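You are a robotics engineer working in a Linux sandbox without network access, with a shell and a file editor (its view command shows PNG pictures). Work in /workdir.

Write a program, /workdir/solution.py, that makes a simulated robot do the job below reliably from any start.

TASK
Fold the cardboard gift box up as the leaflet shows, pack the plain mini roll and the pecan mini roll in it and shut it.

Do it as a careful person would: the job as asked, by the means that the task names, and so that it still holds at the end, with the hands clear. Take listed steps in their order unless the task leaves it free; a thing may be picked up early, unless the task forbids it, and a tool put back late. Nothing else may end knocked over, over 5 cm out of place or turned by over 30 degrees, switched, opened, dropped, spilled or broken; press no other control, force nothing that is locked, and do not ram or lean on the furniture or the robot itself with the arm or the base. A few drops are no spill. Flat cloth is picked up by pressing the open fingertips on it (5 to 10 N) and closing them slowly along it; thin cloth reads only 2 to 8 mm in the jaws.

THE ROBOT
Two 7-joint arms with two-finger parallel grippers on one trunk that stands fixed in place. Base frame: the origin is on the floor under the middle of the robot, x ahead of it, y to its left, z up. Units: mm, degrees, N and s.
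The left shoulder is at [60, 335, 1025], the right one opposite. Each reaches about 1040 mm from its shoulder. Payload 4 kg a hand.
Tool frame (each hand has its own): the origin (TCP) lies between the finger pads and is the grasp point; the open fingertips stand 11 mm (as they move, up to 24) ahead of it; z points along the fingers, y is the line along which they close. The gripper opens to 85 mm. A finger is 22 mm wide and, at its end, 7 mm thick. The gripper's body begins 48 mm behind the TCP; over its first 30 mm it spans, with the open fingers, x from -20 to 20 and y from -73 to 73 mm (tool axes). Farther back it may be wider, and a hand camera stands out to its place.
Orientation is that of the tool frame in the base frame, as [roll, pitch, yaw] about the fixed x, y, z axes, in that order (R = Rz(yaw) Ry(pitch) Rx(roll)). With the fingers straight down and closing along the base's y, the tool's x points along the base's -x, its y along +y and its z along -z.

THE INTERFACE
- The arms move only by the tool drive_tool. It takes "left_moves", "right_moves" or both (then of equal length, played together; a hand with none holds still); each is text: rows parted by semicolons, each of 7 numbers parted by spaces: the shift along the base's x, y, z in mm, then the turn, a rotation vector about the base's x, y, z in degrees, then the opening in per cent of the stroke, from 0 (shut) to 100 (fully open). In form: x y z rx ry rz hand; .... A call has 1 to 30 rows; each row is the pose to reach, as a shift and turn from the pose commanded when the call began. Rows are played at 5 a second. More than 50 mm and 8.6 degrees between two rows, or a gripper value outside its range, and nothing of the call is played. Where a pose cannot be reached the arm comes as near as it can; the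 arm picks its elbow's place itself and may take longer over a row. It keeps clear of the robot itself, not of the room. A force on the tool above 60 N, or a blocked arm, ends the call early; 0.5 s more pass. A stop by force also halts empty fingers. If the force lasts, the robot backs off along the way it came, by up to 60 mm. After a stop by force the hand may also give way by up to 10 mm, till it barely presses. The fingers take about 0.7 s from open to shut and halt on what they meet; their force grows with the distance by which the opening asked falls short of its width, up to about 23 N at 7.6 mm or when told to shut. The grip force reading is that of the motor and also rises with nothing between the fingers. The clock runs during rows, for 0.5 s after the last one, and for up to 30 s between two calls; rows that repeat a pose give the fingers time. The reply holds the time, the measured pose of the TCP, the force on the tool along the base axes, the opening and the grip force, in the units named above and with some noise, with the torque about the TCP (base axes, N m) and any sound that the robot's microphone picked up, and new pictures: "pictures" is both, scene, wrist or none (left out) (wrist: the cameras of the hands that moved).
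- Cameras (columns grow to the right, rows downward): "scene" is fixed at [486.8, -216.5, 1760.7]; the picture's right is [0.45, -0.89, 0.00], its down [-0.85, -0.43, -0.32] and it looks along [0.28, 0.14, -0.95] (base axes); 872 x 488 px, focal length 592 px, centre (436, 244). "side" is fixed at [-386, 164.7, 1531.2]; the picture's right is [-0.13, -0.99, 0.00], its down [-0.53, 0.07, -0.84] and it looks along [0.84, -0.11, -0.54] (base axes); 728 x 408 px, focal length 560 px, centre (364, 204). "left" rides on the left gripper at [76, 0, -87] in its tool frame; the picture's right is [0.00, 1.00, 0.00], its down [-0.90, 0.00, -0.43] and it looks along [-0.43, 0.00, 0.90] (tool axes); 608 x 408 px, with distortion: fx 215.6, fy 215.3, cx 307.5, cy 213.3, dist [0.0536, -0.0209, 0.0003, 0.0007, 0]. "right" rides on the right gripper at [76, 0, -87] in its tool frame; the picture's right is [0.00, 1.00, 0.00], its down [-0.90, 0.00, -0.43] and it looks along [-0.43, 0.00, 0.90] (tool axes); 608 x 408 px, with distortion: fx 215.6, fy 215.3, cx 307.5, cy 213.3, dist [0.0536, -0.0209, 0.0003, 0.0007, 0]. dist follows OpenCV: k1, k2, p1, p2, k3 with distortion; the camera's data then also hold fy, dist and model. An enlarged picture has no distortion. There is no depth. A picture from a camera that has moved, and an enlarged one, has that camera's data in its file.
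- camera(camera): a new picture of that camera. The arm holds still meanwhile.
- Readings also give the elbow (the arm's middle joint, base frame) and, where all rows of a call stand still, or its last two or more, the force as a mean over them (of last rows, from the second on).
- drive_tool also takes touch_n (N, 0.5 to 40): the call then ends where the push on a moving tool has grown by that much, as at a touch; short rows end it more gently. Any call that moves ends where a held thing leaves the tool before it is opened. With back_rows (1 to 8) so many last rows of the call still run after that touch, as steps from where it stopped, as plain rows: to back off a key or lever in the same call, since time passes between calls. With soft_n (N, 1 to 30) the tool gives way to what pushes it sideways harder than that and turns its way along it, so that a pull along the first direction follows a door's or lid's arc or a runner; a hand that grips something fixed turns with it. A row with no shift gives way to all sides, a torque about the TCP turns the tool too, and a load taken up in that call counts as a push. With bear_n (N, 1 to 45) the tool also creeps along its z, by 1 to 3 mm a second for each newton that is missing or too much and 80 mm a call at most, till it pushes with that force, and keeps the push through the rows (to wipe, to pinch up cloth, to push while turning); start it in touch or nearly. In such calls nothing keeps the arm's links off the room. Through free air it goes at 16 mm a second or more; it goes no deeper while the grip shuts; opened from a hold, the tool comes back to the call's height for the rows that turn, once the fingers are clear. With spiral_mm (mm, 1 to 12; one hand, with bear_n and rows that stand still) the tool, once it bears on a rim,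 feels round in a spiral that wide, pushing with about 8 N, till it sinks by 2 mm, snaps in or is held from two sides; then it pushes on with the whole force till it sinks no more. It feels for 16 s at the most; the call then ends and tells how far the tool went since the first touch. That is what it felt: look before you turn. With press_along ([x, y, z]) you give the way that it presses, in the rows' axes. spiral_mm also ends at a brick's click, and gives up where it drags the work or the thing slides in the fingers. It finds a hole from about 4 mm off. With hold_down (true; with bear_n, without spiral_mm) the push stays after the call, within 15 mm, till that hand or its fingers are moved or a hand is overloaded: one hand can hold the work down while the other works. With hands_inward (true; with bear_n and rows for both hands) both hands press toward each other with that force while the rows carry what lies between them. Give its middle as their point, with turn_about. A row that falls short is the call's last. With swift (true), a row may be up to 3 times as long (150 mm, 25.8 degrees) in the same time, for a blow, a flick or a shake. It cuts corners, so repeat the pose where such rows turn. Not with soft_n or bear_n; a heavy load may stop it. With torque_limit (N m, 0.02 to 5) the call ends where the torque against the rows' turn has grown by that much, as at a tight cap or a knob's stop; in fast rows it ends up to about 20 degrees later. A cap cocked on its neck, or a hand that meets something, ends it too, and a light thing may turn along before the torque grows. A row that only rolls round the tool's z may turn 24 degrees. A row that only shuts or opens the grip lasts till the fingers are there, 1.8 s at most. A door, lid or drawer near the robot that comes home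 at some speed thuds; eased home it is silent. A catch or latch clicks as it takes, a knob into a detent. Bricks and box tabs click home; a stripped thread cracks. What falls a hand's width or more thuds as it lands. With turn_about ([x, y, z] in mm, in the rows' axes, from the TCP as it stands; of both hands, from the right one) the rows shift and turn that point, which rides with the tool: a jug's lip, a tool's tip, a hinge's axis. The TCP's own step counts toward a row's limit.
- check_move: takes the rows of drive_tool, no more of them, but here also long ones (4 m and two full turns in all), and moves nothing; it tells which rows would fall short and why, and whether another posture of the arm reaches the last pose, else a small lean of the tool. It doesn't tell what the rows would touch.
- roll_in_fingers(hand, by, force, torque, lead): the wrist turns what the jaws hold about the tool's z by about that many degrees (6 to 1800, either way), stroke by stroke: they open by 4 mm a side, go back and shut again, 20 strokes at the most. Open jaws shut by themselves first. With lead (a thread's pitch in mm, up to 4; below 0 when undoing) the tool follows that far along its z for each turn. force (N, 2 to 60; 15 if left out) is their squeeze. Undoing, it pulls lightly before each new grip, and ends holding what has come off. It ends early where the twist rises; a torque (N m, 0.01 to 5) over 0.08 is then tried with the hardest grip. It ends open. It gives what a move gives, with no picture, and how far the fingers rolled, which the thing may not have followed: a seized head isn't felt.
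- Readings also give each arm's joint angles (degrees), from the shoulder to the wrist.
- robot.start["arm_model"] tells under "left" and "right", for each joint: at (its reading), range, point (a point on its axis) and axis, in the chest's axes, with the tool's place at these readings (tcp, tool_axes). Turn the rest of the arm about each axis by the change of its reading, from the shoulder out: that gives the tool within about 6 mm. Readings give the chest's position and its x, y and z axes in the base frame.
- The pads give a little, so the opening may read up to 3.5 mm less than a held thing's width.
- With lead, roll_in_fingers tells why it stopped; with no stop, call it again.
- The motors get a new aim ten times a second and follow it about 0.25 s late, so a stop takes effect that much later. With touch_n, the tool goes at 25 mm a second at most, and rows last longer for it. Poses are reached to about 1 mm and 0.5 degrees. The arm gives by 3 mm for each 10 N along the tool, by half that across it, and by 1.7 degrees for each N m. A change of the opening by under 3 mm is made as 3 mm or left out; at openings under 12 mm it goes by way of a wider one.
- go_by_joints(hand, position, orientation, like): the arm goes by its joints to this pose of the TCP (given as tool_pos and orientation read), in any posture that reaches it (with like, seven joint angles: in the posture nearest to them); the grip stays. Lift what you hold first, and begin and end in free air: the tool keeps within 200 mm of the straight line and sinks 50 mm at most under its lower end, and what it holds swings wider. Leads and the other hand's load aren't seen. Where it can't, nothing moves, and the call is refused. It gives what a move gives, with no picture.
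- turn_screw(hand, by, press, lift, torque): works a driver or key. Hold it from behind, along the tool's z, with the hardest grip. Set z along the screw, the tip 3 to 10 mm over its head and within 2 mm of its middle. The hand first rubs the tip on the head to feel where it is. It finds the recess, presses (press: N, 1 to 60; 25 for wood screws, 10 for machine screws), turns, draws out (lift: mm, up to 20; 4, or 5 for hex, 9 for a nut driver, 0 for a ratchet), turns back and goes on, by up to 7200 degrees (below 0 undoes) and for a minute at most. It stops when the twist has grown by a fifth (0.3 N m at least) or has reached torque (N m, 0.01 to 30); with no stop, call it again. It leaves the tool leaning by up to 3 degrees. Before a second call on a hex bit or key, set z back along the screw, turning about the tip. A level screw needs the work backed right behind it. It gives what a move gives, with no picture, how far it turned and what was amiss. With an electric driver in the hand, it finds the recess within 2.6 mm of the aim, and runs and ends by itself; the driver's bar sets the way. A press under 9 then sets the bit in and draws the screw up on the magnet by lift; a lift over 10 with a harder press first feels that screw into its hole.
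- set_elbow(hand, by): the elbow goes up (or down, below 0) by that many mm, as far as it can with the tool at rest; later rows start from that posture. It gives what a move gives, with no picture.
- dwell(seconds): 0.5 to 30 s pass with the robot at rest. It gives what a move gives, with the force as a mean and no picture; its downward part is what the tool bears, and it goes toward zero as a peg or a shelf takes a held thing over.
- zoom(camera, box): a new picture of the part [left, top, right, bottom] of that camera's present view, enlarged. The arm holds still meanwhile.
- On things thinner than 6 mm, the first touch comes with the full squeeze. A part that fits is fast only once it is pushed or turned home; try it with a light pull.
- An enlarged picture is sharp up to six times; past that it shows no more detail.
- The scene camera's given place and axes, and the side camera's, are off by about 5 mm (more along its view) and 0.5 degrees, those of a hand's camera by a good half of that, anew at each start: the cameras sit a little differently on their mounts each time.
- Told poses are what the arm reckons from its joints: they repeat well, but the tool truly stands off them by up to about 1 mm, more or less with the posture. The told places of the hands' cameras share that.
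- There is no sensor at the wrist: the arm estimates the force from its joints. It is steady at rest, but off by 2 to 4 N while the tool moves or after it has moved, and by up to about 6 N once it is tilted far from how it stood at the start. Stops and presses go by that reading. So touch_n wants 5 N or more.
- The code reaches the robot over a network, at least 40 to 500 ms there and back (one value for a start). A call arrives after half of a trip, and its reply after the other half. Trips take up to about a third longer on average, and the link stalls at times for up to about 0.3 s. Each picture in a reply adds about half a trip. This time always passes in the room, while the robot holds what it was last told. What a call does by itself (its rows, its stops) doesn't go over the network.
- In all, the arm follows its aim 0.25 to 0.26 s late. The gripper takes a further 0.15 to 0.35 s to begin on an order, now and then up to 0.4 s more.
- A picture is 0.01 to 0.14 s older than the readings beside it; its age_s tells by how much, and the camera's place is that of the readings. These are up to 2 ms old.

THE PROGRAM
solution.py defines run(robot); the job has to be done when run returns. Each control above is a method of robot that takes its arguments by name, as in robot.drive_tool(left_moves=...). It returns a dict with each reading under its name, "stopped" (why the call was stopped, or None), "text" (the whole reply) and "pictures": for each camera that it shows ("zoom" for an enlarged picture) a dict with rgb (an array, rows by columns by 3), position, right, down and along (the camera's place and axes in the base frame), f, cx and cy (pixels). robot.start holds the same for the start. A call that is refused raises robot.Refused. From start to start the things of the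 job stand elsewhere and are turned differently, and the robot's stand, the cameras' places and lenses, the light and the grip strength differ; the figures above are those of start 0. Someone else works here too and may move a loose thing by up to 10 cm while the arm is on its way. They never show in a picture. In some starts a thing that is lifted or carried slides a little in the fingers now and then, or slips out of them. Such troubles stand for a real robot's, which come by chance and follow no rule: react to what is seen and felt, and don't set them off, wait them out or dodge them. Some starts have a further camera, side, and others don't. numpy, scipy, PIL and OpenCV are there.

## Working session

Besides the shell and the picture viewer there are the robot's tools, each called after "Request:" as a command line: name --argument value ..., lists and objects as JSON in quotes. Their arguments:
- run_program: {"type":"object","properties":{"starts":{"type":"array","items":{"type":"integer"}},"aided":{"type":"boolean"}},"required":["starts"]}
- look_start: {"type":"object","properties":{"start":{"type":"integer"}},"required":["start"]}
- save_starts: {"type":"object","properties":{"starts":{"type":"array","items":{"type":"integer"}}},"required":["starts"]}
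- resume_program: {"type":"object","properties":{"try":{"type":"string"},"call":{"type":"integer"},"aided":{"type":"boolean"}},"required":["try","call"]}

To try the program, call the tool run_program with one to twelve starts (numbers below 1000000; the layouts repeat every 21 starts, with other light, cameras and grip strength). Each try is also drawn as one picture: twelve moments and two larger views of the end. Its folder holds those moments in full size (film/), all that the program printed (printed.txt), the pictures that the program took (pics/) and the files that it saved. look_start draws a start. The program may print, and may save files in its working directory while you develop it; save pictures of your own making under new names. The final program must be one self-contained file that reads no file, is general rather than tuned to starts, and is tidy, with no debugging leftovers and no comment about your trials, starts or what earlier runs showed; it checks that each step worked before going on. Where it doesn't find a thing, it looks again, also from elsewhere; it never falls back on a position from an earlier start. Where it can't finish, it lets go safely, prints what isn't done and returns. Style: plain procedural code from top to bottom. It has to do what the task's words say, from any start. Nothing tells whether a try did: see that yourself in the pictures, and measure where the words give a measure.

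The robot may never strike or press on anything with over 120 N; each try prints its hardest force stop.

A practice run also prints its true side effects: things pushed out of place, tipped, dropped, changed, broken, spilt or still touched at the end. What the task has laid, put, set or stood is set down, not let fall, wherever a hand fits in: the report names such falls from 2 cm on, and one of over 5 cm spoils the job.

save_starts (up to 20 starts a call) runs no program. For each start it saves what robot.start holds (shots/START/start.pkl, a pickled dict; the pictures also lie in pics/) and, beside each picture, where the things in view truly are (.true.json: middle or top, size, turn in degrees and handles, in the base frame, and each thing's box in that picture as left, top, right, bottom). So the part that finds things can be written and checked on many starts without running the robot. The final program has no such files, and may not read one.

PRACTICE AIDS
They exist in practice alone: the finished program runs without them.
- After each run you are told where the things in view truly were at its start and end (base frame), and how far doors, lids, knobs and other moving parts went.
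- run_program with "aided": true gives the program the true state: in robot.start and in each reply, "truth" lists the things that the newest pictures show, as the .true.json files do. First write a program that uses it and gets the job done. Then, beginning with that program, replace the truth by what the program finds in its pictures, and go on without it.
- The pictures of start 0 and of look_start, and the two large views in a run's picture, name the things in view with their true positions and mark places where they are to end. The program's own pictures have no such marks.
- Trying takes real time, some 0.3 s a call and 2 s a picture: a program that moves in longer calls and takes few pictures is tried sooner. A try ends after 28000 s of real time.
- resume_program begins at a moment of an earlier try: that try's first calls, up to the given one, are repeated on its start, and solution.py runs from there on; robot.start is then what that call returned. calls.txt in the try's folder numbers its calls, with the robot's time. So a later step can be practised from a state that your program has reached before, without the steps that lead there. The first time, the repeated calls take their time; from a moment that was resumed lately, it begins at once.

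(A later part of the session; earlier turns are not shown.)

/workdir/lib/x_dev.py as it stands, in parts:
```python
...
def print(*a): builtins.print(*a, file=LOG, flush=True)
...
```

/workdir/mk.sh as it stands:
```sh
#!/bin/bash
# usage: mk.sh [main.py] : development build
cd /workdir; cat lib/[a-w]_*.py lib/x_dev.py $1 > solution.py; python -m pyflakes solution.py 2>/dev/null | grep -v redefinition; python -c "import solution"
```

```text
truly, at the end (base frame, mm): cardboard gift box middle [599.0, 152.0, 741.0], turned 44.0 degrees; plain mini roll middle [571.0, 175.0, 762.0], turned -136.0 degrees; cardboard gift box inside top [598.0, 153.0, 743.0], turned 44.0 degrees; pecan mini roll middle [612.0, 139.0, 762.0], turned -135.0 degrees; cardboard gift box right back ear middle [598.0, 233.0, 766.0], turned to 89.4 degrees (shut 90.0, open 0.0); cardboard gift box back wall middle [555.0, 196.0, 766.0], turned to 87.7 degrees (shut 90.0, open 0.0); cardboard gift box left back ear middle [518.0, 154.0, 766.0], turned to 89.4 degrees (shut 90.0, open 0.0); cardboard gift box lid middle [594.0, 157.0, 787.0], turned to 95.3 degrees (shut 90.0, open 0.0); cardboard gift box right lid wing middle [650.0, 209.0, 770.0], turned to 98.9 degrees (shut 90.0, open 0.0); cardboard gift box right side middle [659.0, 211.0, 766.0], turned to 89.7 degrees (shut 90.0, open 0.0); cardboard gift box left lid wing middle [540.0, 101.0, 770.0], turned to 97.6 degrees (shut 90.0, open 0.0); cardboard gift box left side middle [539.0, 93.0, 766.0], turned to 89.8 degrees (shut 90.0, open 0.0); cardboard gift box wall top middle [640.0, 110.0, 790.0], turned to 92.9 degrees (shut 90.0, open 0.0)
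truly, parts that move: cardboard gift box right front ear turns from 90 (shut) to 0 (open) degrees: -0 at the start, -27.9 to 149.8 on the way, 89.6 at the end; cardboard gift box right side turns from 90 (shut) to 0 (open) degrees: 0 at the start, 0 to 146.6 on the way, 89.7 at the end; cardboard gift box front wall turns from 90 (shut) to 0 (open) degrees: -0 at the start, -0.1 to 90.6 on the way, 89.4 at the end; cardboard gift box wall top turns from 90 (shut) to 0 (open) degrees: -0 at the start, -0.5 to 95.1 on the way, 92.9 at the end; cardboard gift box inner wall turns from 90 (shut) to 0 (open) degrees: -0 at the start, -0 to 124.2 on the way, 86.3 at the end; cardboard gift box right back ear turns from 90 (shut) to 0 (open) degrees: 0 at the start, -27.9 to 150.5 on the way, 89.4 at the end; cardboard gift box back wall turns from 90 (shut) to 0 (open) degrees: -0 at the start, -1 to 88.8 on the way, 87.7 at the end; cardboard gift box left front ear turns from 90 (shut) to 0 (open) degrees: -0 at the start, -25.4 to 150.4 on the way, 89.6 at the end

start 109: the program ran to its end; ended at 1387 s after 730 calls; force stops 0; side effects: none; picture: runs/097_start109/film.png
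truly, at the start (base frame, mm): cardboard gift box middle [583.0, -19.0, 741.0], turned -170.0 degrees; plain mini roll middle [850.0, -222.0, 767.0], turned -63.0 degrees; cardboard gift box inside top [583.0, -20.0, 743.0], turned -170.0 degrees; pecan mini roll middle [923.0, -365.0, 767.0], turned -63.0 degrees; cardboard gift box right front ear middle [461.0, 49.0, 741.0], turned to -0.0 degrees (shut 90.0, open 0.0); cardboard gift box lid flap middle [624.0, -259.0, 741.0], turned to 0.0 degrees (shut 90.0, open 0.0); cardboard gift box right lid wing middle [515.0, -203.0, 741.0], turned to 0.0 degrees (shut 90.0, open 0.0); cardboard gift box right side middle [476.0, -37.0, 741.0], turned to 0.0 degrees (shut 90.0, open 0.0); cardboard gift box lid middle [611.0, -184.0, 741.0], turned to -0.0 degrees (shut 90.0, open 0.0); cardboard gift box wall top middle [564.0, 94.0, 741.0], turned to -0.0 degrees (shut 90.0, open 0.0); cardboard gift box front wall middle [568.0, 66.0, 741.0], turned to -0.0 degrees (shut 90.0, open 0.0); cardboard gift box inner wall middle [559.0, 121.0, 741.0], turned to -0.0 degrees (shut 90.0, open 0.0); cardboard gift box right back ear middle [490.0, -121.0, 741.0], turned to 0.0 degrees (shut 90.0, open 0.0); cardboard gift box back wall middle [597.0, -104.0, 741.0], turned to -0.0 degrees (shut 90.0, open 0.0); cardboard gift box left lid wing middle [707.0, -170.0, 741.0], turned to 0.0 degrees (shut 90.0, open 0.0); cardboard gift box left front ear middle [675.0, 86.0, 741.0], turned to -0.0 degrees (shut 90.0, open 0.0)
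truly, at the end (base frame, mm): cardboard gift box middle [447.0, -50.0, 741.0], turned -59.0 degrees; plain mini roll middle [479.0, -32.0, 762.0], turned 121.0 degrees; cardboard gift box inside top [449.0, -49.0, 743.0], turned -59.0 degrees; pecan mini roll middle [432.0, -61.0, 762.0], turned 121.0 degrees
truly, parts that move: cardboard gift box right front ear turns from 90 (shut) to 0 (open) degrees: -0 at the start, -29.3 to 150 on the way, 89.6 at the end; cardboard gift box lid flap turns from 90 (shut) to 0 (open) degrees: 0 at the start, -2.7 to 108.6 on the way, 85.1 at the end; cardboard gift box right lid wing turns from 90 (shut) to 0 (open) degrees: 0 at the start, 0 to 172 on the way, 101 at the end; cardboard gift box right side turns from 90 (shut) to 0 (open) degrees: 0 at the start, 0 to 147.2 on the way, 89.7 at the end; cardboard gift box lid turns from 90 (shut) to 0 (open) degrees: -0 at the start, -0.4 to 94.6 on the way, 94.6 at the end; cardboard gift box wall top turns from 90 (shut) to 0 (open) degrees: -0 at the start, -0.5 to 94.4 on the way, 93.3 at the end; cardboard gift box front wall turns from 90 (shut) to 0 (open) degrees: -0 at the start, -0.7 to 90.6 on the way, 89.4 at the end; cardboard gift box inner wall turns from 90 (shut) to 0 (open) degrees: -0 at the start, -0.2 to 123.7 on the way, 85.9 at the end

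start 110: the program ran to its end; ended at 1746 s after 750 calls; force stops 0; side effects: none; picture: runs/097_start110/film.png
truly, at the start (base frame, mm): cardboard gift box middle [642.0, 236.0, 741.0], turned 158.0 degrees; plain mini roll middle [777.0, -270.0, 767.0], turned 144.0 degrees; cardboard gift box inside top [641.0, 234.0, 743.0], turned 158.0 degrees; pecan mini roll middle [648.0, -175.0, 767.0], turned 144.0 degrees; cardboard gift box right back ear middle [509.0, 196.0, 741.0], turned to 0.0 degrees (shut 90.0, open 0.0); narrow serving board middle [713.0, -223.0, 744.0], turned 54.0 degrees; cardboard gift box right lid wing middle [489.0, 114.0, 741.0], turned to 0.0 degrees (shut 90.0, open 0.0); cardboard gift box lid flap middle [552.0, 9.0, 741.0], turned to 0.0 degrees (shut 90.0, open 0.0); cardboard gift box right side middle [541.0, 276.0, 741.0], turned to 0.0 degrees (shut 90.0, open 0.0); cardboard gift box back wall middle [610.0, 156.0, 741.0], turned to -0.0 degrees (shut 90.0, open 0.0); cardboard gift box lid middle [580.0, 80.0, 741.0], turned to -0.0 degrees (shut 90.0, open 0.0); cardboard gift box right front ear middle [573.0, 357.0, 741.0], turned to -0.0 degrees (shut 90.0, open 0.0); cardboard gift box left lid wing middle [670.0, 42.0, 741.0], turned to 0.0 degrees (shut 90.0, open 0.0); cardboard gift box front wall middle [674.0, 316.0, 741.0], turned to -0.0 degrees (shut 90.0, open 0.0)
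truly, at the end (base frame, mm): cardboard gift box middle [575.0, 46.0, 741.0], turned 151.0 degrees; plain mini roll middle [558.0, 14.0, 762.0], turned 151.0 degrees; cardboard gift box inside top [574.0, 44.0, 743.0], turned 151.0 degrees; pecan mini roll middle [583.0, 65.0, 762.0], turned 151.0 degrees
truly, parts that move: cardboard gift box right back ear turns from 90 (shut) to 0 (open) degrees: 0 at the start, -31.9 to 150.3 on the way, 89.4 at the end; cardboard gift box right lid wing turns from 90 (shut) to 0 (open) degrees: 0 at the start, 0 to 170.1 on the way, 100 at the end; cardboard gift box lid flap turns from 90 (shut) to 0 (open) degrees: 0 at the start, -1.4 to 105.4 on the way, 84.5 at the end; cardboard gift box right side turns from 90 (shut) to 0 (open) degrees: 0 at the start, 0 to 147.7 on the way, 89.7 at the end; cardboard gift box back wall turns from 90 (shut) to 0 (open) degrees: -0 at the start, -1.2 to 87.8 on the way, 87.7 at the end; cardboard gift box lid turns from 90 (shut) to 0 (open) degrees: -0 at the start, -0.7 to 95.2 on the way, 95.2 at the end; cardboard gift box right front ear turns from 90 (shut) to 0 (open) degrees: -0 at the start, -31.9 to 149.9 on the way, 89.6 at the end; cardboard gift box left lid wing turns from 90 (shut) to 0 (open) degrees: 0 at the start, 0 to 169.5 on the way, 99.4 at the end

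start 111: the program ran to its end; ended at 1616 s after 779 calls; force stops 0; side effects: none; picture: runs/097_start111/film.png
truly, at the start (base frame, mm): cardboard gift box middle [546.0, -10.0, 741.0], turned -107.0 degrees; plain mini roll middle [893.0, -191.0, 767.0], turned 85.0 degrees; cardboard gift box inside top [547.0, -10.0, 743.0], turned -107.0 degrees; pecan mini roll middle [907.0, -32.0, 767.0], turned 85.0 degrees; cardboard gift box right side middle [514.0, -114.0, 741.0], turned to 0.0 degrees (shut 90.0, open 0.0); cardboard gift box left front ear middle [494.0, 120.0, 741.0], turned to -0.0 degrees (shut 90.0, open 0.0); cardboard gift box right back ear middle [596.0, -139.0, 741.0], turned to 0.0 degrees (shut 90.0, open 0.0); cardboard gift box left side middle [578.0, 94.0, 741.0], turned to 0.0 degrees (shut 90.0, open 0.0); cardboard gift box right front ear middle [430.0, -88.0, 741.0], turned to -0.0 degrees (shut 90.0, open 0.0); cardboard gift box front wall middle [463.0, 16.0, 741.0], turned to -0.0 degrees (shut 90.0, open 0.0); cardboard gift box wall top middle [437.0, 24.0, 741.0], turned to -0.0 degrees (shut 90.0, open 0.0); cardboard gift box right lid wing middle [680.0, -153.0, 741.0], turned to 0.0 degrees (shut 90.0, open 0.0); cardboard gift box left back ear middle [660.0, 69.0, 741.0], turned to 0.0 degrees (shut 90.0, open 0.0); cardboard gift box inner wall middle [410.0, 32.0, 741.0], turned to -0.0 degrees (shut 90.0, open 0.0); cardboard gift box back wall middle [628.0, -35.0, 741.0], turned to -0.0 degrees (shut 90.0, open 0.0); leaflet middle [747.0, 342.0, 873.0], turned -29.0 degrees
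truly, at the end (base frame, mm): cardboard gift box middle [375.0, 152.0, 741.0], turned -60.0 degrees; plain mini roll middle [405.0, 172.0, 762.0], turned 120.0 degrees; cardboard gift box inside top [377.0, 153.0, 743.0], turned -60.0 degrees; pecan mini roll middle [360.0, 142.0, 762.0], turned 121.0 degrees
truly, parts that move: cardboard gift box right side turns from 90 (shut) to 0 (open) degrees: 0 at the start, 0 to 146.7 on the way, 89.7 at the end; cardboard gift box left front ear turns from 90 (shut) to 0 (open) degrees: -0 at the start, -28.1 to 150.5 on the way, 89.6 at the end; cardboard gift box right back ear turns from 90 (shut) to 0 (open) degrees: 0 at the start, -27.9 to 149.8 on the way, 89.4 at the end; cardboard gift box left side turns from 90 (shut) to 0 (open) degrees: 0 at the start, 0 to 146.9 on the way, 89.7 at the end; cardboard gift box right front ear turns from 90 (shut) to 0 (open) degrees: -0 at the start, -27.9 to 150 on the way, 89.6 at the end; cardboard gift box front wall turns from 90 (shut) to 0 (open) degrees: -0 at the start, -0.8 to 90.6 on the way, 89.4 at the end; cardboard gift box wall top turns from 90 (shut) to 0 (open) degrees: -0 at the start, -0.7 to 94.6 on the way, 93.3 at the end; cardboard gift box right lid wing turns from 90 (shut) to 0 (open) degrees: 0 at the start, 0 to 172 on the way, 101.2 at the end

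start 112: the program ran to its end; ended at 1517 s after 792 calls; force stops 0; side effects: none; picture: runs/097_start112/film.png
truly, at the start (base frame, mm): cardboard gift box middle [532.0, -80.0, 741.0], turned 37.0 degrees; plain mini roll middle [951.0, -200.0, 767.0], turned -129.0 degrees; cardboard gift box inside top [531.0, -78.0, 743.0], turned 37.0 degrees; pecan mini roll middle [851.0, -325.0, 767.0], turned -129.0 degrees; cardboard gift box lid middle [431.0, 54.0, 741.0], turned to -0.0 degrees (shut 90.0, open 0.0); cardboard gift box right lid wing middle [507.0, 115.0, 741.0], turned to 0.0 degrees (shut 90.0, open 0.0); cardboard gift box lid flap middle [385.0, 114.0, 741.0], turned to 0.0 degrees (shut 90.0, open 0.0); cardboard gift box back wall middle [480.0, -11.0, 741.0], turned to -0.0 degrees (shut 90.0, open 0.0); cardboard gift box right back ear middle [567.0, 54.0, 741.0], turned to 0.0 degrees (shut 90.0, open 0.0); cardboard gift box left lid wing middle [352.0, -3.0, 741.0], turned to 0.0 degrees (shut 90.0, open 0.0); cardboard gift box left front ear middle [499.0, -215.0, 741.0], turned to -0.0 degrees (shut 90.0, open 0.0); cardboard gift box left back ear middle [394.0, -77.0, 741.0], turned to 0.0 degrees (shut 90.0, open 0.0); cardboard gift box right side middle [619.0, -14.0, 741.0], turned to 0.0 degrees (shut 90.0, open 0.0); cardboard gift box inner wall middle [618.0, -192.0, 741.0], turned to -0.0 degrees (shut 90.0, open 0.0); leaflet middle [737.0, 170.0, 873.0], turned -43.0 degrees; cardboard gift box wall top middle [601.0, -170.0, 741.0], turned to -0.0 degrees (shut 90.0, open 0.0)
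truly, at the end (base frame, mm): cardboard gift box middle [525.0, 0.0, 741.0], turned 150.0 degrees; plain mini roll middle [509.0, -31.0, 762.0], turned -30.0 degrees; cardboard gift box inside top [524.0, -2.0, 743.0], turned 150.0 degrees; pecan mini roll middle [532.0, 16.0, 762.0], turned -30.0 degrees
truly, parts that move: cardboard gift box lid turns from 90 (shut) to 0 (open) degrees: -0 at the start, -0.4 to 94.3 on the way, 94.3 at the end; cardboard gift box right lid wing turns from 90 (shut) to 0 (open) degrees: 0 at the start, 0 to 164 on the way, 95 at the end; cardboard gift box lid flap turns from 90 (shut) to 0 (open) degrees: 0 at the start, -2.2 to 112.8 on the way, 85.4 at the end; cardboard gift box back wall turns from 90 (shut) to 0 (open) degrees: -0 at the start, -1.1 to 88.3 on the way, 87.6 at the end; cardboard gift box right back ear turns from 90 (shut) to 0 (open) degrees: 0 at the start, -24.8 to 150.4 on the way, 89.4 at the end; cardboard gift box left lid wing turns from 90 (shut) to 0 (open) degrees: 0 at the start, 0 to 170.9 on the way, 99.6 at the end; cardboard gift box left front ear turns from 90 (shut) to 0 (open) degrees: -0 at the start, -37.6 to 150.3 on the way, 89.6 at the end; cardboard gift box left back ear turns from 90 (shut) to 0 (open) degrees: 0 at the start, -37.5 to 149.7 on the way, 89.4 at the end

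start 113: the program ran to its end; ended at 1207 s after 672 calls; force stops 0; side effects: none; picture: runs/097_start113/film.png
truly, at the start (base frame, mm): cardboard gift box middle [606.0, 230.0, 741.0], turned -175.0 degrees; plain mini roll middle [802.0, -241.0, 767.0], turned 151.0 degrees; cardboard gift box inside top [606.0, 228.0, 743.0], turned -175.0 degrees; pecan mini roll middle [662.0, -162.0, 767.0], turned 151.0 degrees; cardboard gift box right back ear middle [505.0, 136.0, 741.0], turned to 0.0 degrees (shut 90.0, open 0.0); cardboard gift box right side middle [498.0, 222.0, 741.0], turned to 0.0 degrees (shut 90.0, open 0.0); cardboard gift box back wall middle [613.0, 144.0, 741.0], turned to -0.0 degrees (shut 90.0, open 0.0); cardboard gift box right lid wing middle [522.0, 53.0, 741.0], turned to 0.0 degrees (shut 90.0, open 0.0); cardboard gift box right front ear middle [491.0, 309.0, 741.0], turned to -0.0 degrees (shut 90.0, open 0.0); cardboard gift box lid middle [619.0, 63.0, 741.0], turned to -0.0 degrees (shut 90.0, open 0.0); cardboard gift box front wall middle [599.0, 316.0, 741.0], turned to -0.0 degrees (shut 90.0, open 0.0); narrow serving board middle [732.0, -202.0, 744.0], turned 61.0 degrees; cardboard gift box lid flap middle [625.0, -13.0, 741.0], turned to 0.0 degrees (shut 90.0, open 0.0); cardboard gift box wall top middle [597.0, 344.0, 741.0], turned to -0.0 degrees (shut 90.0, open 0.0); cardboard gift box left back ear middle [721.0, 153.0, 741.0], turned to 0.0 degrees (shut 90.0, open 0.0); cardboard gift box left side middle [714.0, 239.0, 741.0], turned to 0.0 degrees (shut 90.0, open 0.0)
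truly, at the end (base frame, mm): cardboard gift box middle [550.0, 74.0, 741.0], turned 151.0 degrees; plain mini roll middle [532.0, 43.0, 762.0], turned 151.0 degrees; cardboard gift box inside top [549.0, 73.0, 743.0], turned 151.0 degrees; pecan mini roll middle [558.0, 90.0, 762.0], turned 151.0 degrees; cardboard gift box right front ear middle [530.0, 152.0, 766.0], turned to 89.6 degrees (shut 90.0, open 0.0); cardboard gift box wall top middle [578.0, 125.0, 790.0], turned to 93.4 degrees (shut 90.0, open 0.0); cardboard gift box right side middle [476.0, 115.0, 766.0], turned to 89.8 degrees (shut 90.0, open 0.0); cardboard gift box right lid wing middle [481.0, 107.0, 770.0], turned to 99.6 degrees (shut 90.0, open 0.0); cardboard gift box front wall middle [580.0, 128.0, 766.0], turned to 89.4 degrees (shut 90.0, open 0.0); cardboard gift box inner wall middle [576.0, 122.0, 766.0], turned to 85.8 degrees (shut 90.0, open 0.0); cardboard gift box lid flap middle [574.0, 118.0, 765.0], turned to 84.3 degrees (shut 90.0, open 0.0); cardboard gift box lid middle [546.0, 68.0, 788.0], turned to 95.3 degrees (shut 90.0, open 0.0)
truly, parts that move: cardboard gift box right back ear turns from 90 (shut) to 0 (open) degrees: 0 at the start, -29.4 to 150.5 on the way, 89.4 at the end; cardboard gift box right side turns from 90 (shut) to 0 (open) degrees: 0 at the start, 0 to 147.2 on the way, 89.8 at the end; cardboard gift box back wall turns from 90 (shut) to 0 (open) degrees: -0 at the start, -1.3 to 88.4 on the way, 87.7 at the end; cardboard gift box right lid wing turns from 90 (shut) to 0 (open) degrees: 0 at the start, 0 to 170.3 on the way, 99.6 at the end; cardboard gift box right front ear turns from 90 (shut) to 0 (open) degrees: -0 at the start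, -29.5 to 151 on the way, 89.6 at the end; cardboard gift box lid turns from 90 (shut) to 0 (open) degrees: -0 at the start, -0.7 to 95.3 on the way, 95.3 at the end; cardboard gift box front wall turns from 90 (shut) to 0 (open) degrees: -0 at the start, -1.2 to 90.6 on the way, 89.4 at the end; cardboard gift box lid flap turns from 90 (shut) to 0 (open) degrees: 0 at the start, -1.9 to 106.3 on the way, 84.3 at the end

start 114: the program ran to its end; ended at 1459 s after 710 calls; force stops 0; side effects: none; picture: runs/097_start114/film.png
truly, at the start (base frame, mm): cardboard gift box middle [453.0, -201.0, 741.0], turned -28.0 degrees; plain mini roll middle [692.0, -737.0, 767.0], turned 148.0 degrees; cardboard gift box inside top [453.0, -199.0, 743.0], turned -28.0 degrees; pecan mini roll middle [557.0, -652.0, 767.0], turned 148.0 degrees; cardboard gift box left back ear middle [397.0, -74.0, 741.0], turned to 0.0 degrees (shut 90.0, open 0.0); cardboard gift box left lid wing middle [446.0, -5.0, 741.0], turned to 0.0 degrees (shut 90.0, open 0.0); cardboard gift box left side middle [356.0, -150.0, 741.0], turned to 0.0 degrees (shut 90.0, open 0.0); cardboard gift box back wall middle [493.0, -124.0, 741.0], turned to -0.0 degrees (shut 90.0, open 0.0); cardboard gift box lid middle [531.0, -53.0, 741.0], turned to -0.0 degrees (shut 90.0, open 0.0); cardboard gift box lid flap middle [566.0, 15.0, 741.0], turned to 0.0 degrees (shut 90.0, open 0.0); cardboard gift box left front ear middle [316.0, -227.0, 741.0], turned to -0.0 degrees (shut 90.0, open 0.0); cardboard gift box right lid wing middle [618.0, -95.0, 741.0], turned to 0.0 degrees (shut 90.0, open 0.0); cardboard gift box front wall middle [412.0, -277.0, 741.0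], turned to -0.0 degrees (shut 90.0, open 0.0); cardboard gift box right back ear middle [588.0, -175.0, 741.0], turned to 0.0 degrees (shut 90.0, open 0.0); cardboard gift box wall top middle [399.0, -302.0, 741.0], turned to -0.0 degrees (shut 90.0, open 0.0); cardboard gift box right side middle [549.0, -251.0, 741.0], turned to 0.0 degrees (shut 90.0, open 0.0)
truly, at the end (base frame, mm): cardboard gift box middle [555.0, -73.0, 741.0], turned 138.0 degrees; plain mini roll middle [530.0, -99.0, 762.0], turned 138.0 degrees; cardboard gift box inside top [553.0, -74.0, 743.0], turned 138.0 degrees; pecan mini roll middle [567.0, -59.0, 762.0], turned 138.0 degrees
truly, parts that move: cardboard gift box left back ear turns from 90 (shut) to 0 (open) degrees: 0 at the start, -34 to 149.7 on the way, 89.5 at the end; cardboard gift box left lid wing turns from 90 (shut) to 0 (open) degrees: 0 at the start, 0 to 172 on the way, 100.8 at the end; cardboard gift box left side turns from 90 (shut) to 0 (open) degrees: 0 at the start, 0 to 148.3 on the way, 89.5 at the end; cardboard gift box back wall turns from 90 (shut) to 0 (open) degrees: -0 at the start, -1.1 to 89.1 on the way, 88.4 at the end; cardboard gift box lid turns from 90 (shut) to 0 (open) degrees: -0 at the start, -0.3 to 94 on the way, 94 at the end; cardboard gift box lid flap turns from 90 (shut) to 0 (open) degrees: 0 at the start, -1.8 to 103 on the way, 85.8 at the end; cardboard gift box left front ear turns from 90 (shut) to 0 (open) degrees: -0 at the start, -34.1 to 150.3 on the way, 89.6 at the end; cardboard gift box right lid wing turns from 90 (shut) to 0 (open) degrees: 0 at the start, 0 to 171.1 on the way, 100.4 at the end

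start 115: the program ran to its end; ended at 1539 s after 840 calls; force stops 0; side effects: none; picture: runs/097_start115/film.png
truly, at the start (base frame, mm): cardboard gift box middle [528.0, 321.0, 741.0], turned 42.0 degrees; plain mini roll middle [828.0, -101.0, 767.0], turned 42.0 degrees; cardboard gift box inside top [527.0, 323.0, 743.0], turned 42.0 degrees; pecan mini roll middle [948.0, 5.0, 767.0], turned 42.0 degrees; cardboard gift box front wall middle [586.0, 258.0, 741.0], turned to -0.0 degrees (shut 90.0, open 0.0); cardboard gift box wall top middle [605.0, 237.0, 741.0], turned to -0.0 degrees (shut 90.0, open 0.0); cardboard gift box right side middle [609.0, 394.0, 741.0], turned to 0.0 degrees (shut 90.0, open 0.0); cardboard gift box back wall middle [470.0, 385.0, 741.0], turned to -0.0 degrees (shut 90.0, open 0.0); cardboard gift box left side middle [448.0, 248.0, 741.0], turned to 0.0 degrees (shut 90.0, open 0.0); cardboard gift box inner wall middle [624.0, 217.0, 741.0], turned to -0.0 degrees (shut 90.0, open 0.0); cardboard gift box right front ear middle [667.0, 330.0, 741.0], turned to -0.0 degrees (shut 90.0, open 0.0); cardboard gift box left front ear middle [507.0, 184.0, 741.0], turned to -0.0 degrees (shut 90.0, open 0.0); cardboard gift box right back ear middle [551.0, 458.0, 741.0], turned to 0.0 degrees (shut 90.0, open 0.0); cardboard gift box left back ear middle [390.0, 312.0, 741.0], turned to 0.0 degrees (shut 90.0, open 0.0); cardboard gift box lid middle [416.0, 445.0, 741.0], turned to -0.0 degrees (shut 90.0, open 0.0); cardboard gift box right lid wing middle [486.0, 513.0, 741.0], turned to 0.0 degrees (shut 90.0, open 0.0)
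truly, at the end (base frame, mm): cardboard gift box middle [550.0, 72.0, 741.0], turned 151.0 degrees; plain mini roll middle [529.0, 43.0, 762.0], turned 151.0 degrees; cardboard gift box inside top [549.0, 71.0, 743.0], turned 151.0 degrees; pecan mini roll middle [558.0, 89.0, 762.0], turned 150.0 degrees
truly, parts that move: cardboard gift box front wall turns from 90 (shut) to 0 (open) degrees: -0 at the start, -0.3 to 90.6 on the way, 89.4 at the end; cardboard gift box wall top turns from 90 (shut) to 0 (open) degrees: -0 at the start, -0.5 to 95 on the way, 93.1 at the end; cardboard gift box right side turns from 90 (shut) to 0 (open) degrees: 0 at the start, 0 to 146 on the way, 89.7 at the end; cardboard gift box back wall turns from 90 (shut) to 0 (open) degrees: -0 at the start, -1.5 to 88.6 on the way, 88.4 at the end; cardboard gift box left side turns from 90 (shut) to 0 (open) degrees: 0 at the start, 0 to 149 on the way, 89.7 at the end; cardboard gift box inner wall turns from 90 (shut) to 0 (open) degrees: -0 at the start, -0.5 to 122.8 on the way, 86.1 at the end; cardboard gift box right front ear turns from 90 (shut) to 0 (open) degrees: -0 at the start, -27.1 to 150.8 on the way, 89.6 at the end; cardboard gift box left front ear turns from 90 (shut) to 0 (open) degrees: -0 at the start, -37.1 to 149.7 on the way, 89.6 at the end

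start 116: the program ran to its end; ended at 1729 s after 806 calls; force stops 0; side effects: none; picture: runs/097_start116/film.png
truly, at the start (base frame, mm): cardboard gift box middle [401.0, -216.0, 741.0], turned 151.0 degrees; plain mini roll middle [403.0, -618.0, 767.0], turned -6.0 degrees; cardboard gift box inside top [401.0, -218.0, 743.0], turned 151.0 degrees; pecan mini roll middle [562.0, -635.0, 767.0], turned -6.0 degrees; narrow serving board middle [482.0, -626.0, 744.0], turned -96.0 degrees; cardboard gift box left lid wing middle [406.0, -412.0, 741.0], turned to 0.0 degrees (shut 90.0, open 0.0); cardboard gift box right front ear middle [348.0, -88.0, 741.0], turned to -0.0 degrees (shut 90.0, open 0.0); cardboard gift box inner wall middle [469.0, -92.0, 741.0], turned to -0.0 degrees (shut 90.0, open 0.0); cardboard gift box left back ear middle [456.0, -344.0, 741.0], turned to 0.0 degrees (shut 90.0, open 0.0); cardboard gift box wall top middle [456.0, -116.0, 741.0], turned to -0.0 degrees (shut 90.0, open 0.0); cardboard gift box front wall middle [443.0, -141.0, 741.0], turned to -0.0 degrees (shut 90.0, open 0.0); cardboard gift box lid flap middle [285.0, -430.0, 741.0], turned to 0.0 degrees (shut 90.0, open 0.0); cardboard gift box right side middle [306.0, -164.0, 741.0], turned to 0.0 degrees (shut 90.0, open 0.0); cardboard gift box lid middle [321.0, -363.0, 741.0], turned to -0.0 degrees (shut 90.0, open 0.0); cardboard gift box back wall middle [360.0, -292.0, 741.0], turned to -0.0 degrees (shut 90.0, open 0.0); cardboard gift box left side middle [497.0, -268.0, 741.0], turned to 0.0 degrees (shut 90.0, open 0.0)
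truly, at the end (base frame, mm): cardboard gift box middle [475.0, -351.0, 741.0], turned 135.0 degrees; plain mini roll middle [447.0, -374.0, 762.0], turned -45.0 degrees; cardboard gift box inside top [474.0, -352.0, 743.0], turned 135.0 degrees; pecan mini roll middle [487.0, -337.0, 762.0], turned -45.0 degrees; narrow serving board middle [483.0, -626.0, 744.0], turned -96.0 degrees; cardboard gift box left back ear middle [474.0, -433.0, 766.0], turned to 89.4 degrees (shut 90.0, open 0.0); cardboard gift box back wall middle [431.0, -396.0, 766.0], turned to 87.7 degrees (shut 90.0, open 0.0); cardboard gift box lid middle [471.0, -356.0, 788.0], turned to 95.3 degrees (shut 90.0, open 0.0); cardboard gift box right back ear middle [394.0, -353.0, 766.0], turned to 89.4 degrees (shut 90.0, open 0.0); cardboard gift box left lid wing middle [526.0, -409.0, 770.0], turned to 98.9 degrees (shut 90.0, open 0.0); cardboard gift box left side middle [535.0, -411.0, 766.0], turned to 89.8 degrees (shut 90.0, open 0.0); cardboard gift box right lid wing middle [418.0, -301.0, 770.0], turned to 100.4 degrees (shut 90.0, open 0.0); cardboard gift box wall top middle [517.0, -310.0, 790.0], turned to 93.6 degrees (shut 90.0, open 0.0); cardboard gift box right side middle [416.0, -292.0, 766.0], turned to 89.8 degrees (shut 90.0, open 0.0); cardboard gift box left front ear middle [556.0, -349.0, 766.0], turned to 89.6 degrees (shut 90.0, open 0.0); cardboard gift box lid flap middle [511.0, -316.0, 765.0], turned to 84.3 degrees (shut 90.0, open 0.0)
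truly, parts that move: cardboard gift box left lid wing turns from 90 (shut) to 0 (open) degrees: 0 at the start, 0 to 168.9 on the way, 98.9 at the end; cardboard gift box right front ear turns from 90 (shut) to 0 (open) degrees: -0 at the start, -33.7 to 150.6 on the way, 89.6 at the end; cardboard gift box inner wall turns from 90 (shut) to 0 (open) degrees: -0 at the start, -0 to 128.7 on the way, 85.6 at the end; cardboard gift box left back ear turns from 90 (shut) to 0 (open) degrees: 0 at the start, -27.9 to 150 on the way, 89.4 at the end; cardboard gift box wall top turns from 90 (shut) to 0 (open) degrees: -0 at the start, -0.5 to 95 on the way, 93.6 at the end; cardboard gift box front wall turns from 90 (shut) to 0 (open) degrees: -0 at the start, -0.6 to 90.6 on the way, 89.4 at the end; cardboard gift box lid flap turns from 90 (shut) to 0 (open) degrees: 0 at the start, -1.7 to 105.1 on the way, 84.3 at the end; cardboard gift box right side turns from 90 (shut) to 0 (open) degrees: 0 at the start, 0 to 148.2 on the way, 89.8 at the end
```

```bash
cd /workdir; cp solution.py old/final_097.py; cp -r lib old/lib_097; for d in runs/097_start*; do echo $d $(cat $d/printed.txt | cut -c1-150); done; ls runs/097_start105 runs/097_start105/film; ls runs/097_start105/pics | tail -24; tail -50 runs/097_start105/calls.txt | tr '\n' ';'
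```

```text
runs/097_start105 Could not fold in the right wing: the carton is not to be recognised. Giving up: the carton is not to be recognised. Not done: fold in the right wing; fold in the flap; pack the plain roll; pack the pecan roll; shut the
runs/097_start106
runs/097_start107
runs/097_start108
runs/097_start109
runs/097_start110
runs/097_start111
runs/097_start112
runs/097_start113
runs/097_start114
runs/097_start115
runs/097_start116
runs/097_start105:
calls.txt
film
film.png
pics
printed.txt
solution.py

runs/097_start105/film:
00_0s.png
01_63s.png
02_173s.png
03_300s.png
04_447s.png
05_551s.png
06_687s.png
07_803s.png
08_895s.png
09_956s.png
10_1015s.png
11_1058s.png
494_scene.json
494_scene.png
498_right.json
498_right.png
502_scene.json
502_scene.png
505_right.json
505_right.png
508_scene.json
508_scene.png
512_right.json
512_right.png
516_scene.json
516_scene.png
519_right.json
519_right.png
522_scene.json
522_scene.png
526_right.json
526_right.png
530_scene.json
530_scene.png
533_right.json
533_right.png
448 954.5 s drive_tool;449 955.5 s drive_tool;450 955.7 s camera;451 959.6 s drive_tool;452 961.1 s drive_tool;453 961.4 s camera;454 965.8 s drive_tool;455 968.1 s drive_tool;456 968.3 s camera;457 972.2 s drive_tool;458 975.0 s drive_tool;459 976.0 s drive_tool;460 976.3 s camera;461 981.6 s drive_tool;462 984.4 s drive_tool;463 985.4 s drive_tool;464 985.6 s camera;465 988.8 s drive_tool;466 991.0 s drive_tool;467 991.3 s camera;468 996.5 s drive_tool;469 998.1 s drive_tool;470 998.3 s camera;471 1002.2 s drive_tool;472 1005.0 s drive_tool;473 1005.9 s drive_tool;474 1006.1 s camera;475 1010.6 s drive_tool;476 1014.2 s drive_tool;477 1015.1 s drive_tool;478 1015.4 s camera;479 1019.3 s drive_tool;480 1020.8 s drive_tool;481 1021.0 s camera;482 1026.3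 s drive_tool;483 1027.8 s drive_tool;484 1028.0 s camera;485 1032.0 s drive_tool;486 1034.7 s drive_tool;487 1035.7 s drive_tool;488 1035.9 s camera;489 1041.4 s drive_tool;490 1044.2 s drive_tool;491 1045.1 s drive_tool;492 1045.3 s camera;493 1049.4 s drive_tool;494 1050.9 s drive_tool;495 1051.2 s camera;496 1056.8 s drive_tool;497 1058.3 s drive_tool;
```

View /workdir/runs/097_start105/film.png

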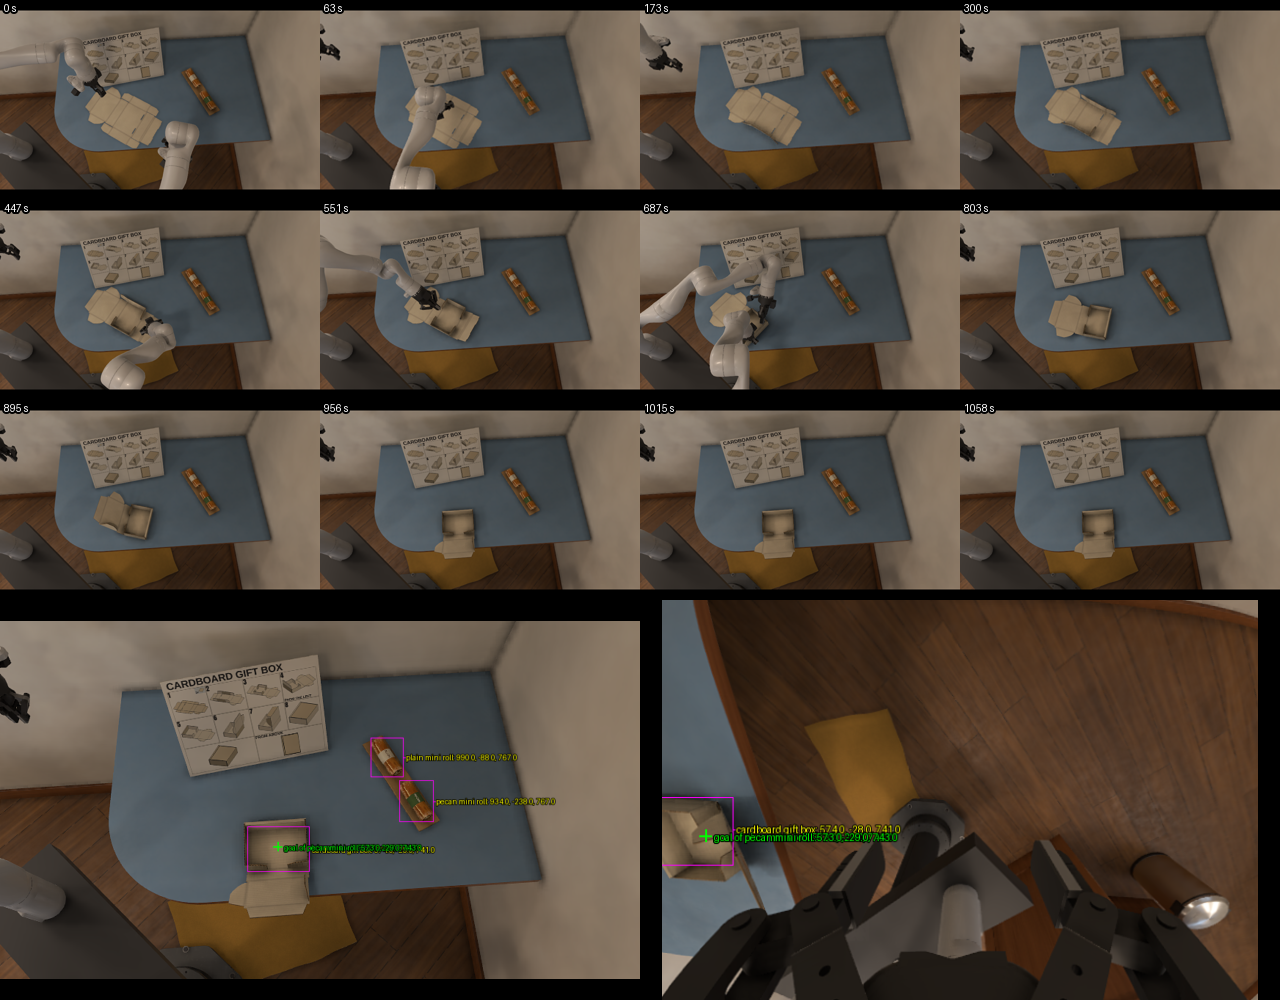

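```bash
cd /workdir; python - <<'E'
import cv2,numpy as np,glob
fs=sorted(glob.glob('runs/097_start105/pics/*_[lr]*.png'))[-10:]
print(fs)
ims=[cv2.resize(cv2.imread(f),None,fx=.75,fy=.75,interpolation=cv2.INTER_AREA) for f in [fs[i] for i in (0,1,2,3,4,5)]]
cv2.imwrite('my/a.png',np.clip(np.vstack([np.hstack(ims[:3]),np.hstack(ims[3:])])*1.4,0,255).astype(np.uint8))
E
cat runs/097_start105/pics/533_right.json
```

```text
['runs/097_start105/pics/465_left.png', 'runs/097_start105/pics/468_left.png', 'runs/097_start105/pics/484_right.png', 'runs/097_start105/pics/491_right.png', 'runs/097_start105/pics/498_right.png', 'runs/097_start105/pics/505_right.png', 'runs/097_start105/pics/512_right.png', 'runs/097_start105/pics/519_right.png', 'runs/097_start105/pics/526_right.png', 'runs/097_start105/pics/533_right.png']
{"position": [508.8, -69.6, 1110.1], "right": [-0.4977, -0.8673, -0.0047], "down": [-0.8463, 0.4844, 0.2215], "along": [-0.1899, 0.1143, -0.9752], "f": 215.6, "cx": 307.5, "cy": 213.3, "fy": 215.3, "dist": [0.0536, -0.0209, 0.0003, 0.0007, 0], "model": "radial", "age_s": 0.089}
```

View /workdir/my/a.png

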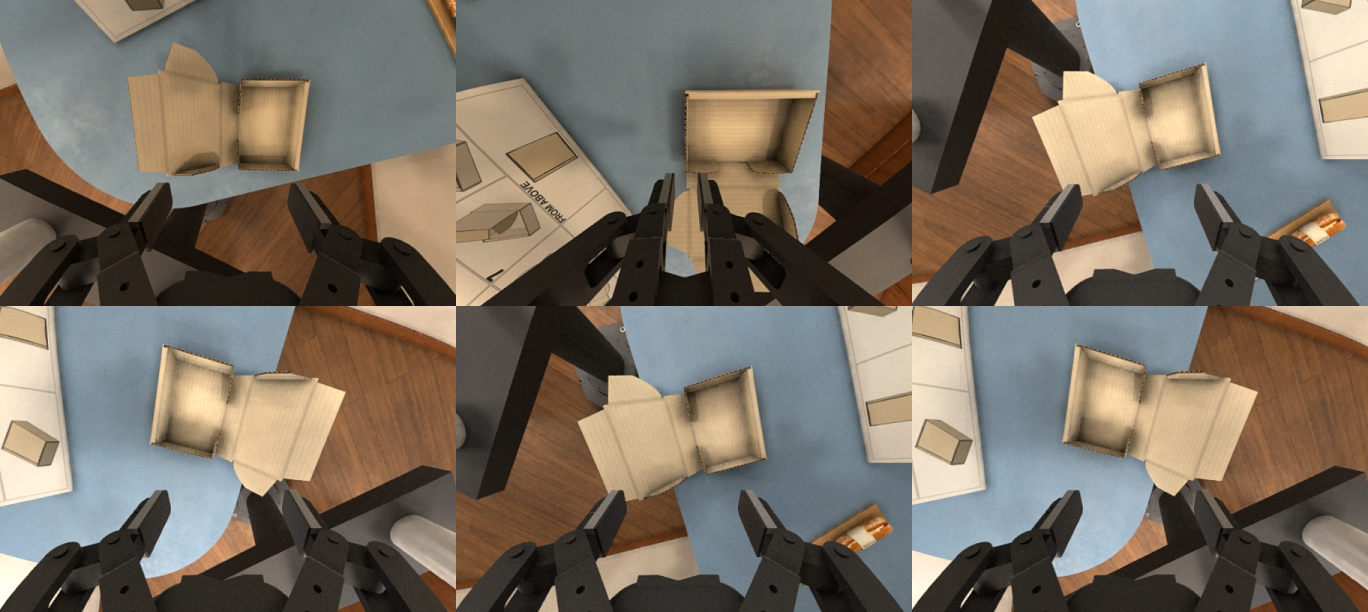

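```bash
cd /workdir; python - <<'E'
import cv2,numpy as np,glob
ims=[]
for s in range(106,117):
    f=sorted(glob.glob('runs/097_start%d/film/*.png'%s))[-1]; im=cv2.imread(f); im=cv2.resize(im,(480,268),interpolation=cv2.INTER_AREA)
    im=np.clip(im*1.3,0,255).astype(np.uint8); cv2.putText(im,str(s),(5,22),0,.8,(0,255,255),2); ims.append(im)
ims.append(ims[0]*0)
cv2.imwrite('my/a.png',np.vstack([np.hstack(ims[i:i+3]) for i in range(0,12,3)]))
E
./mk.sh
```

```text
(no output)
```

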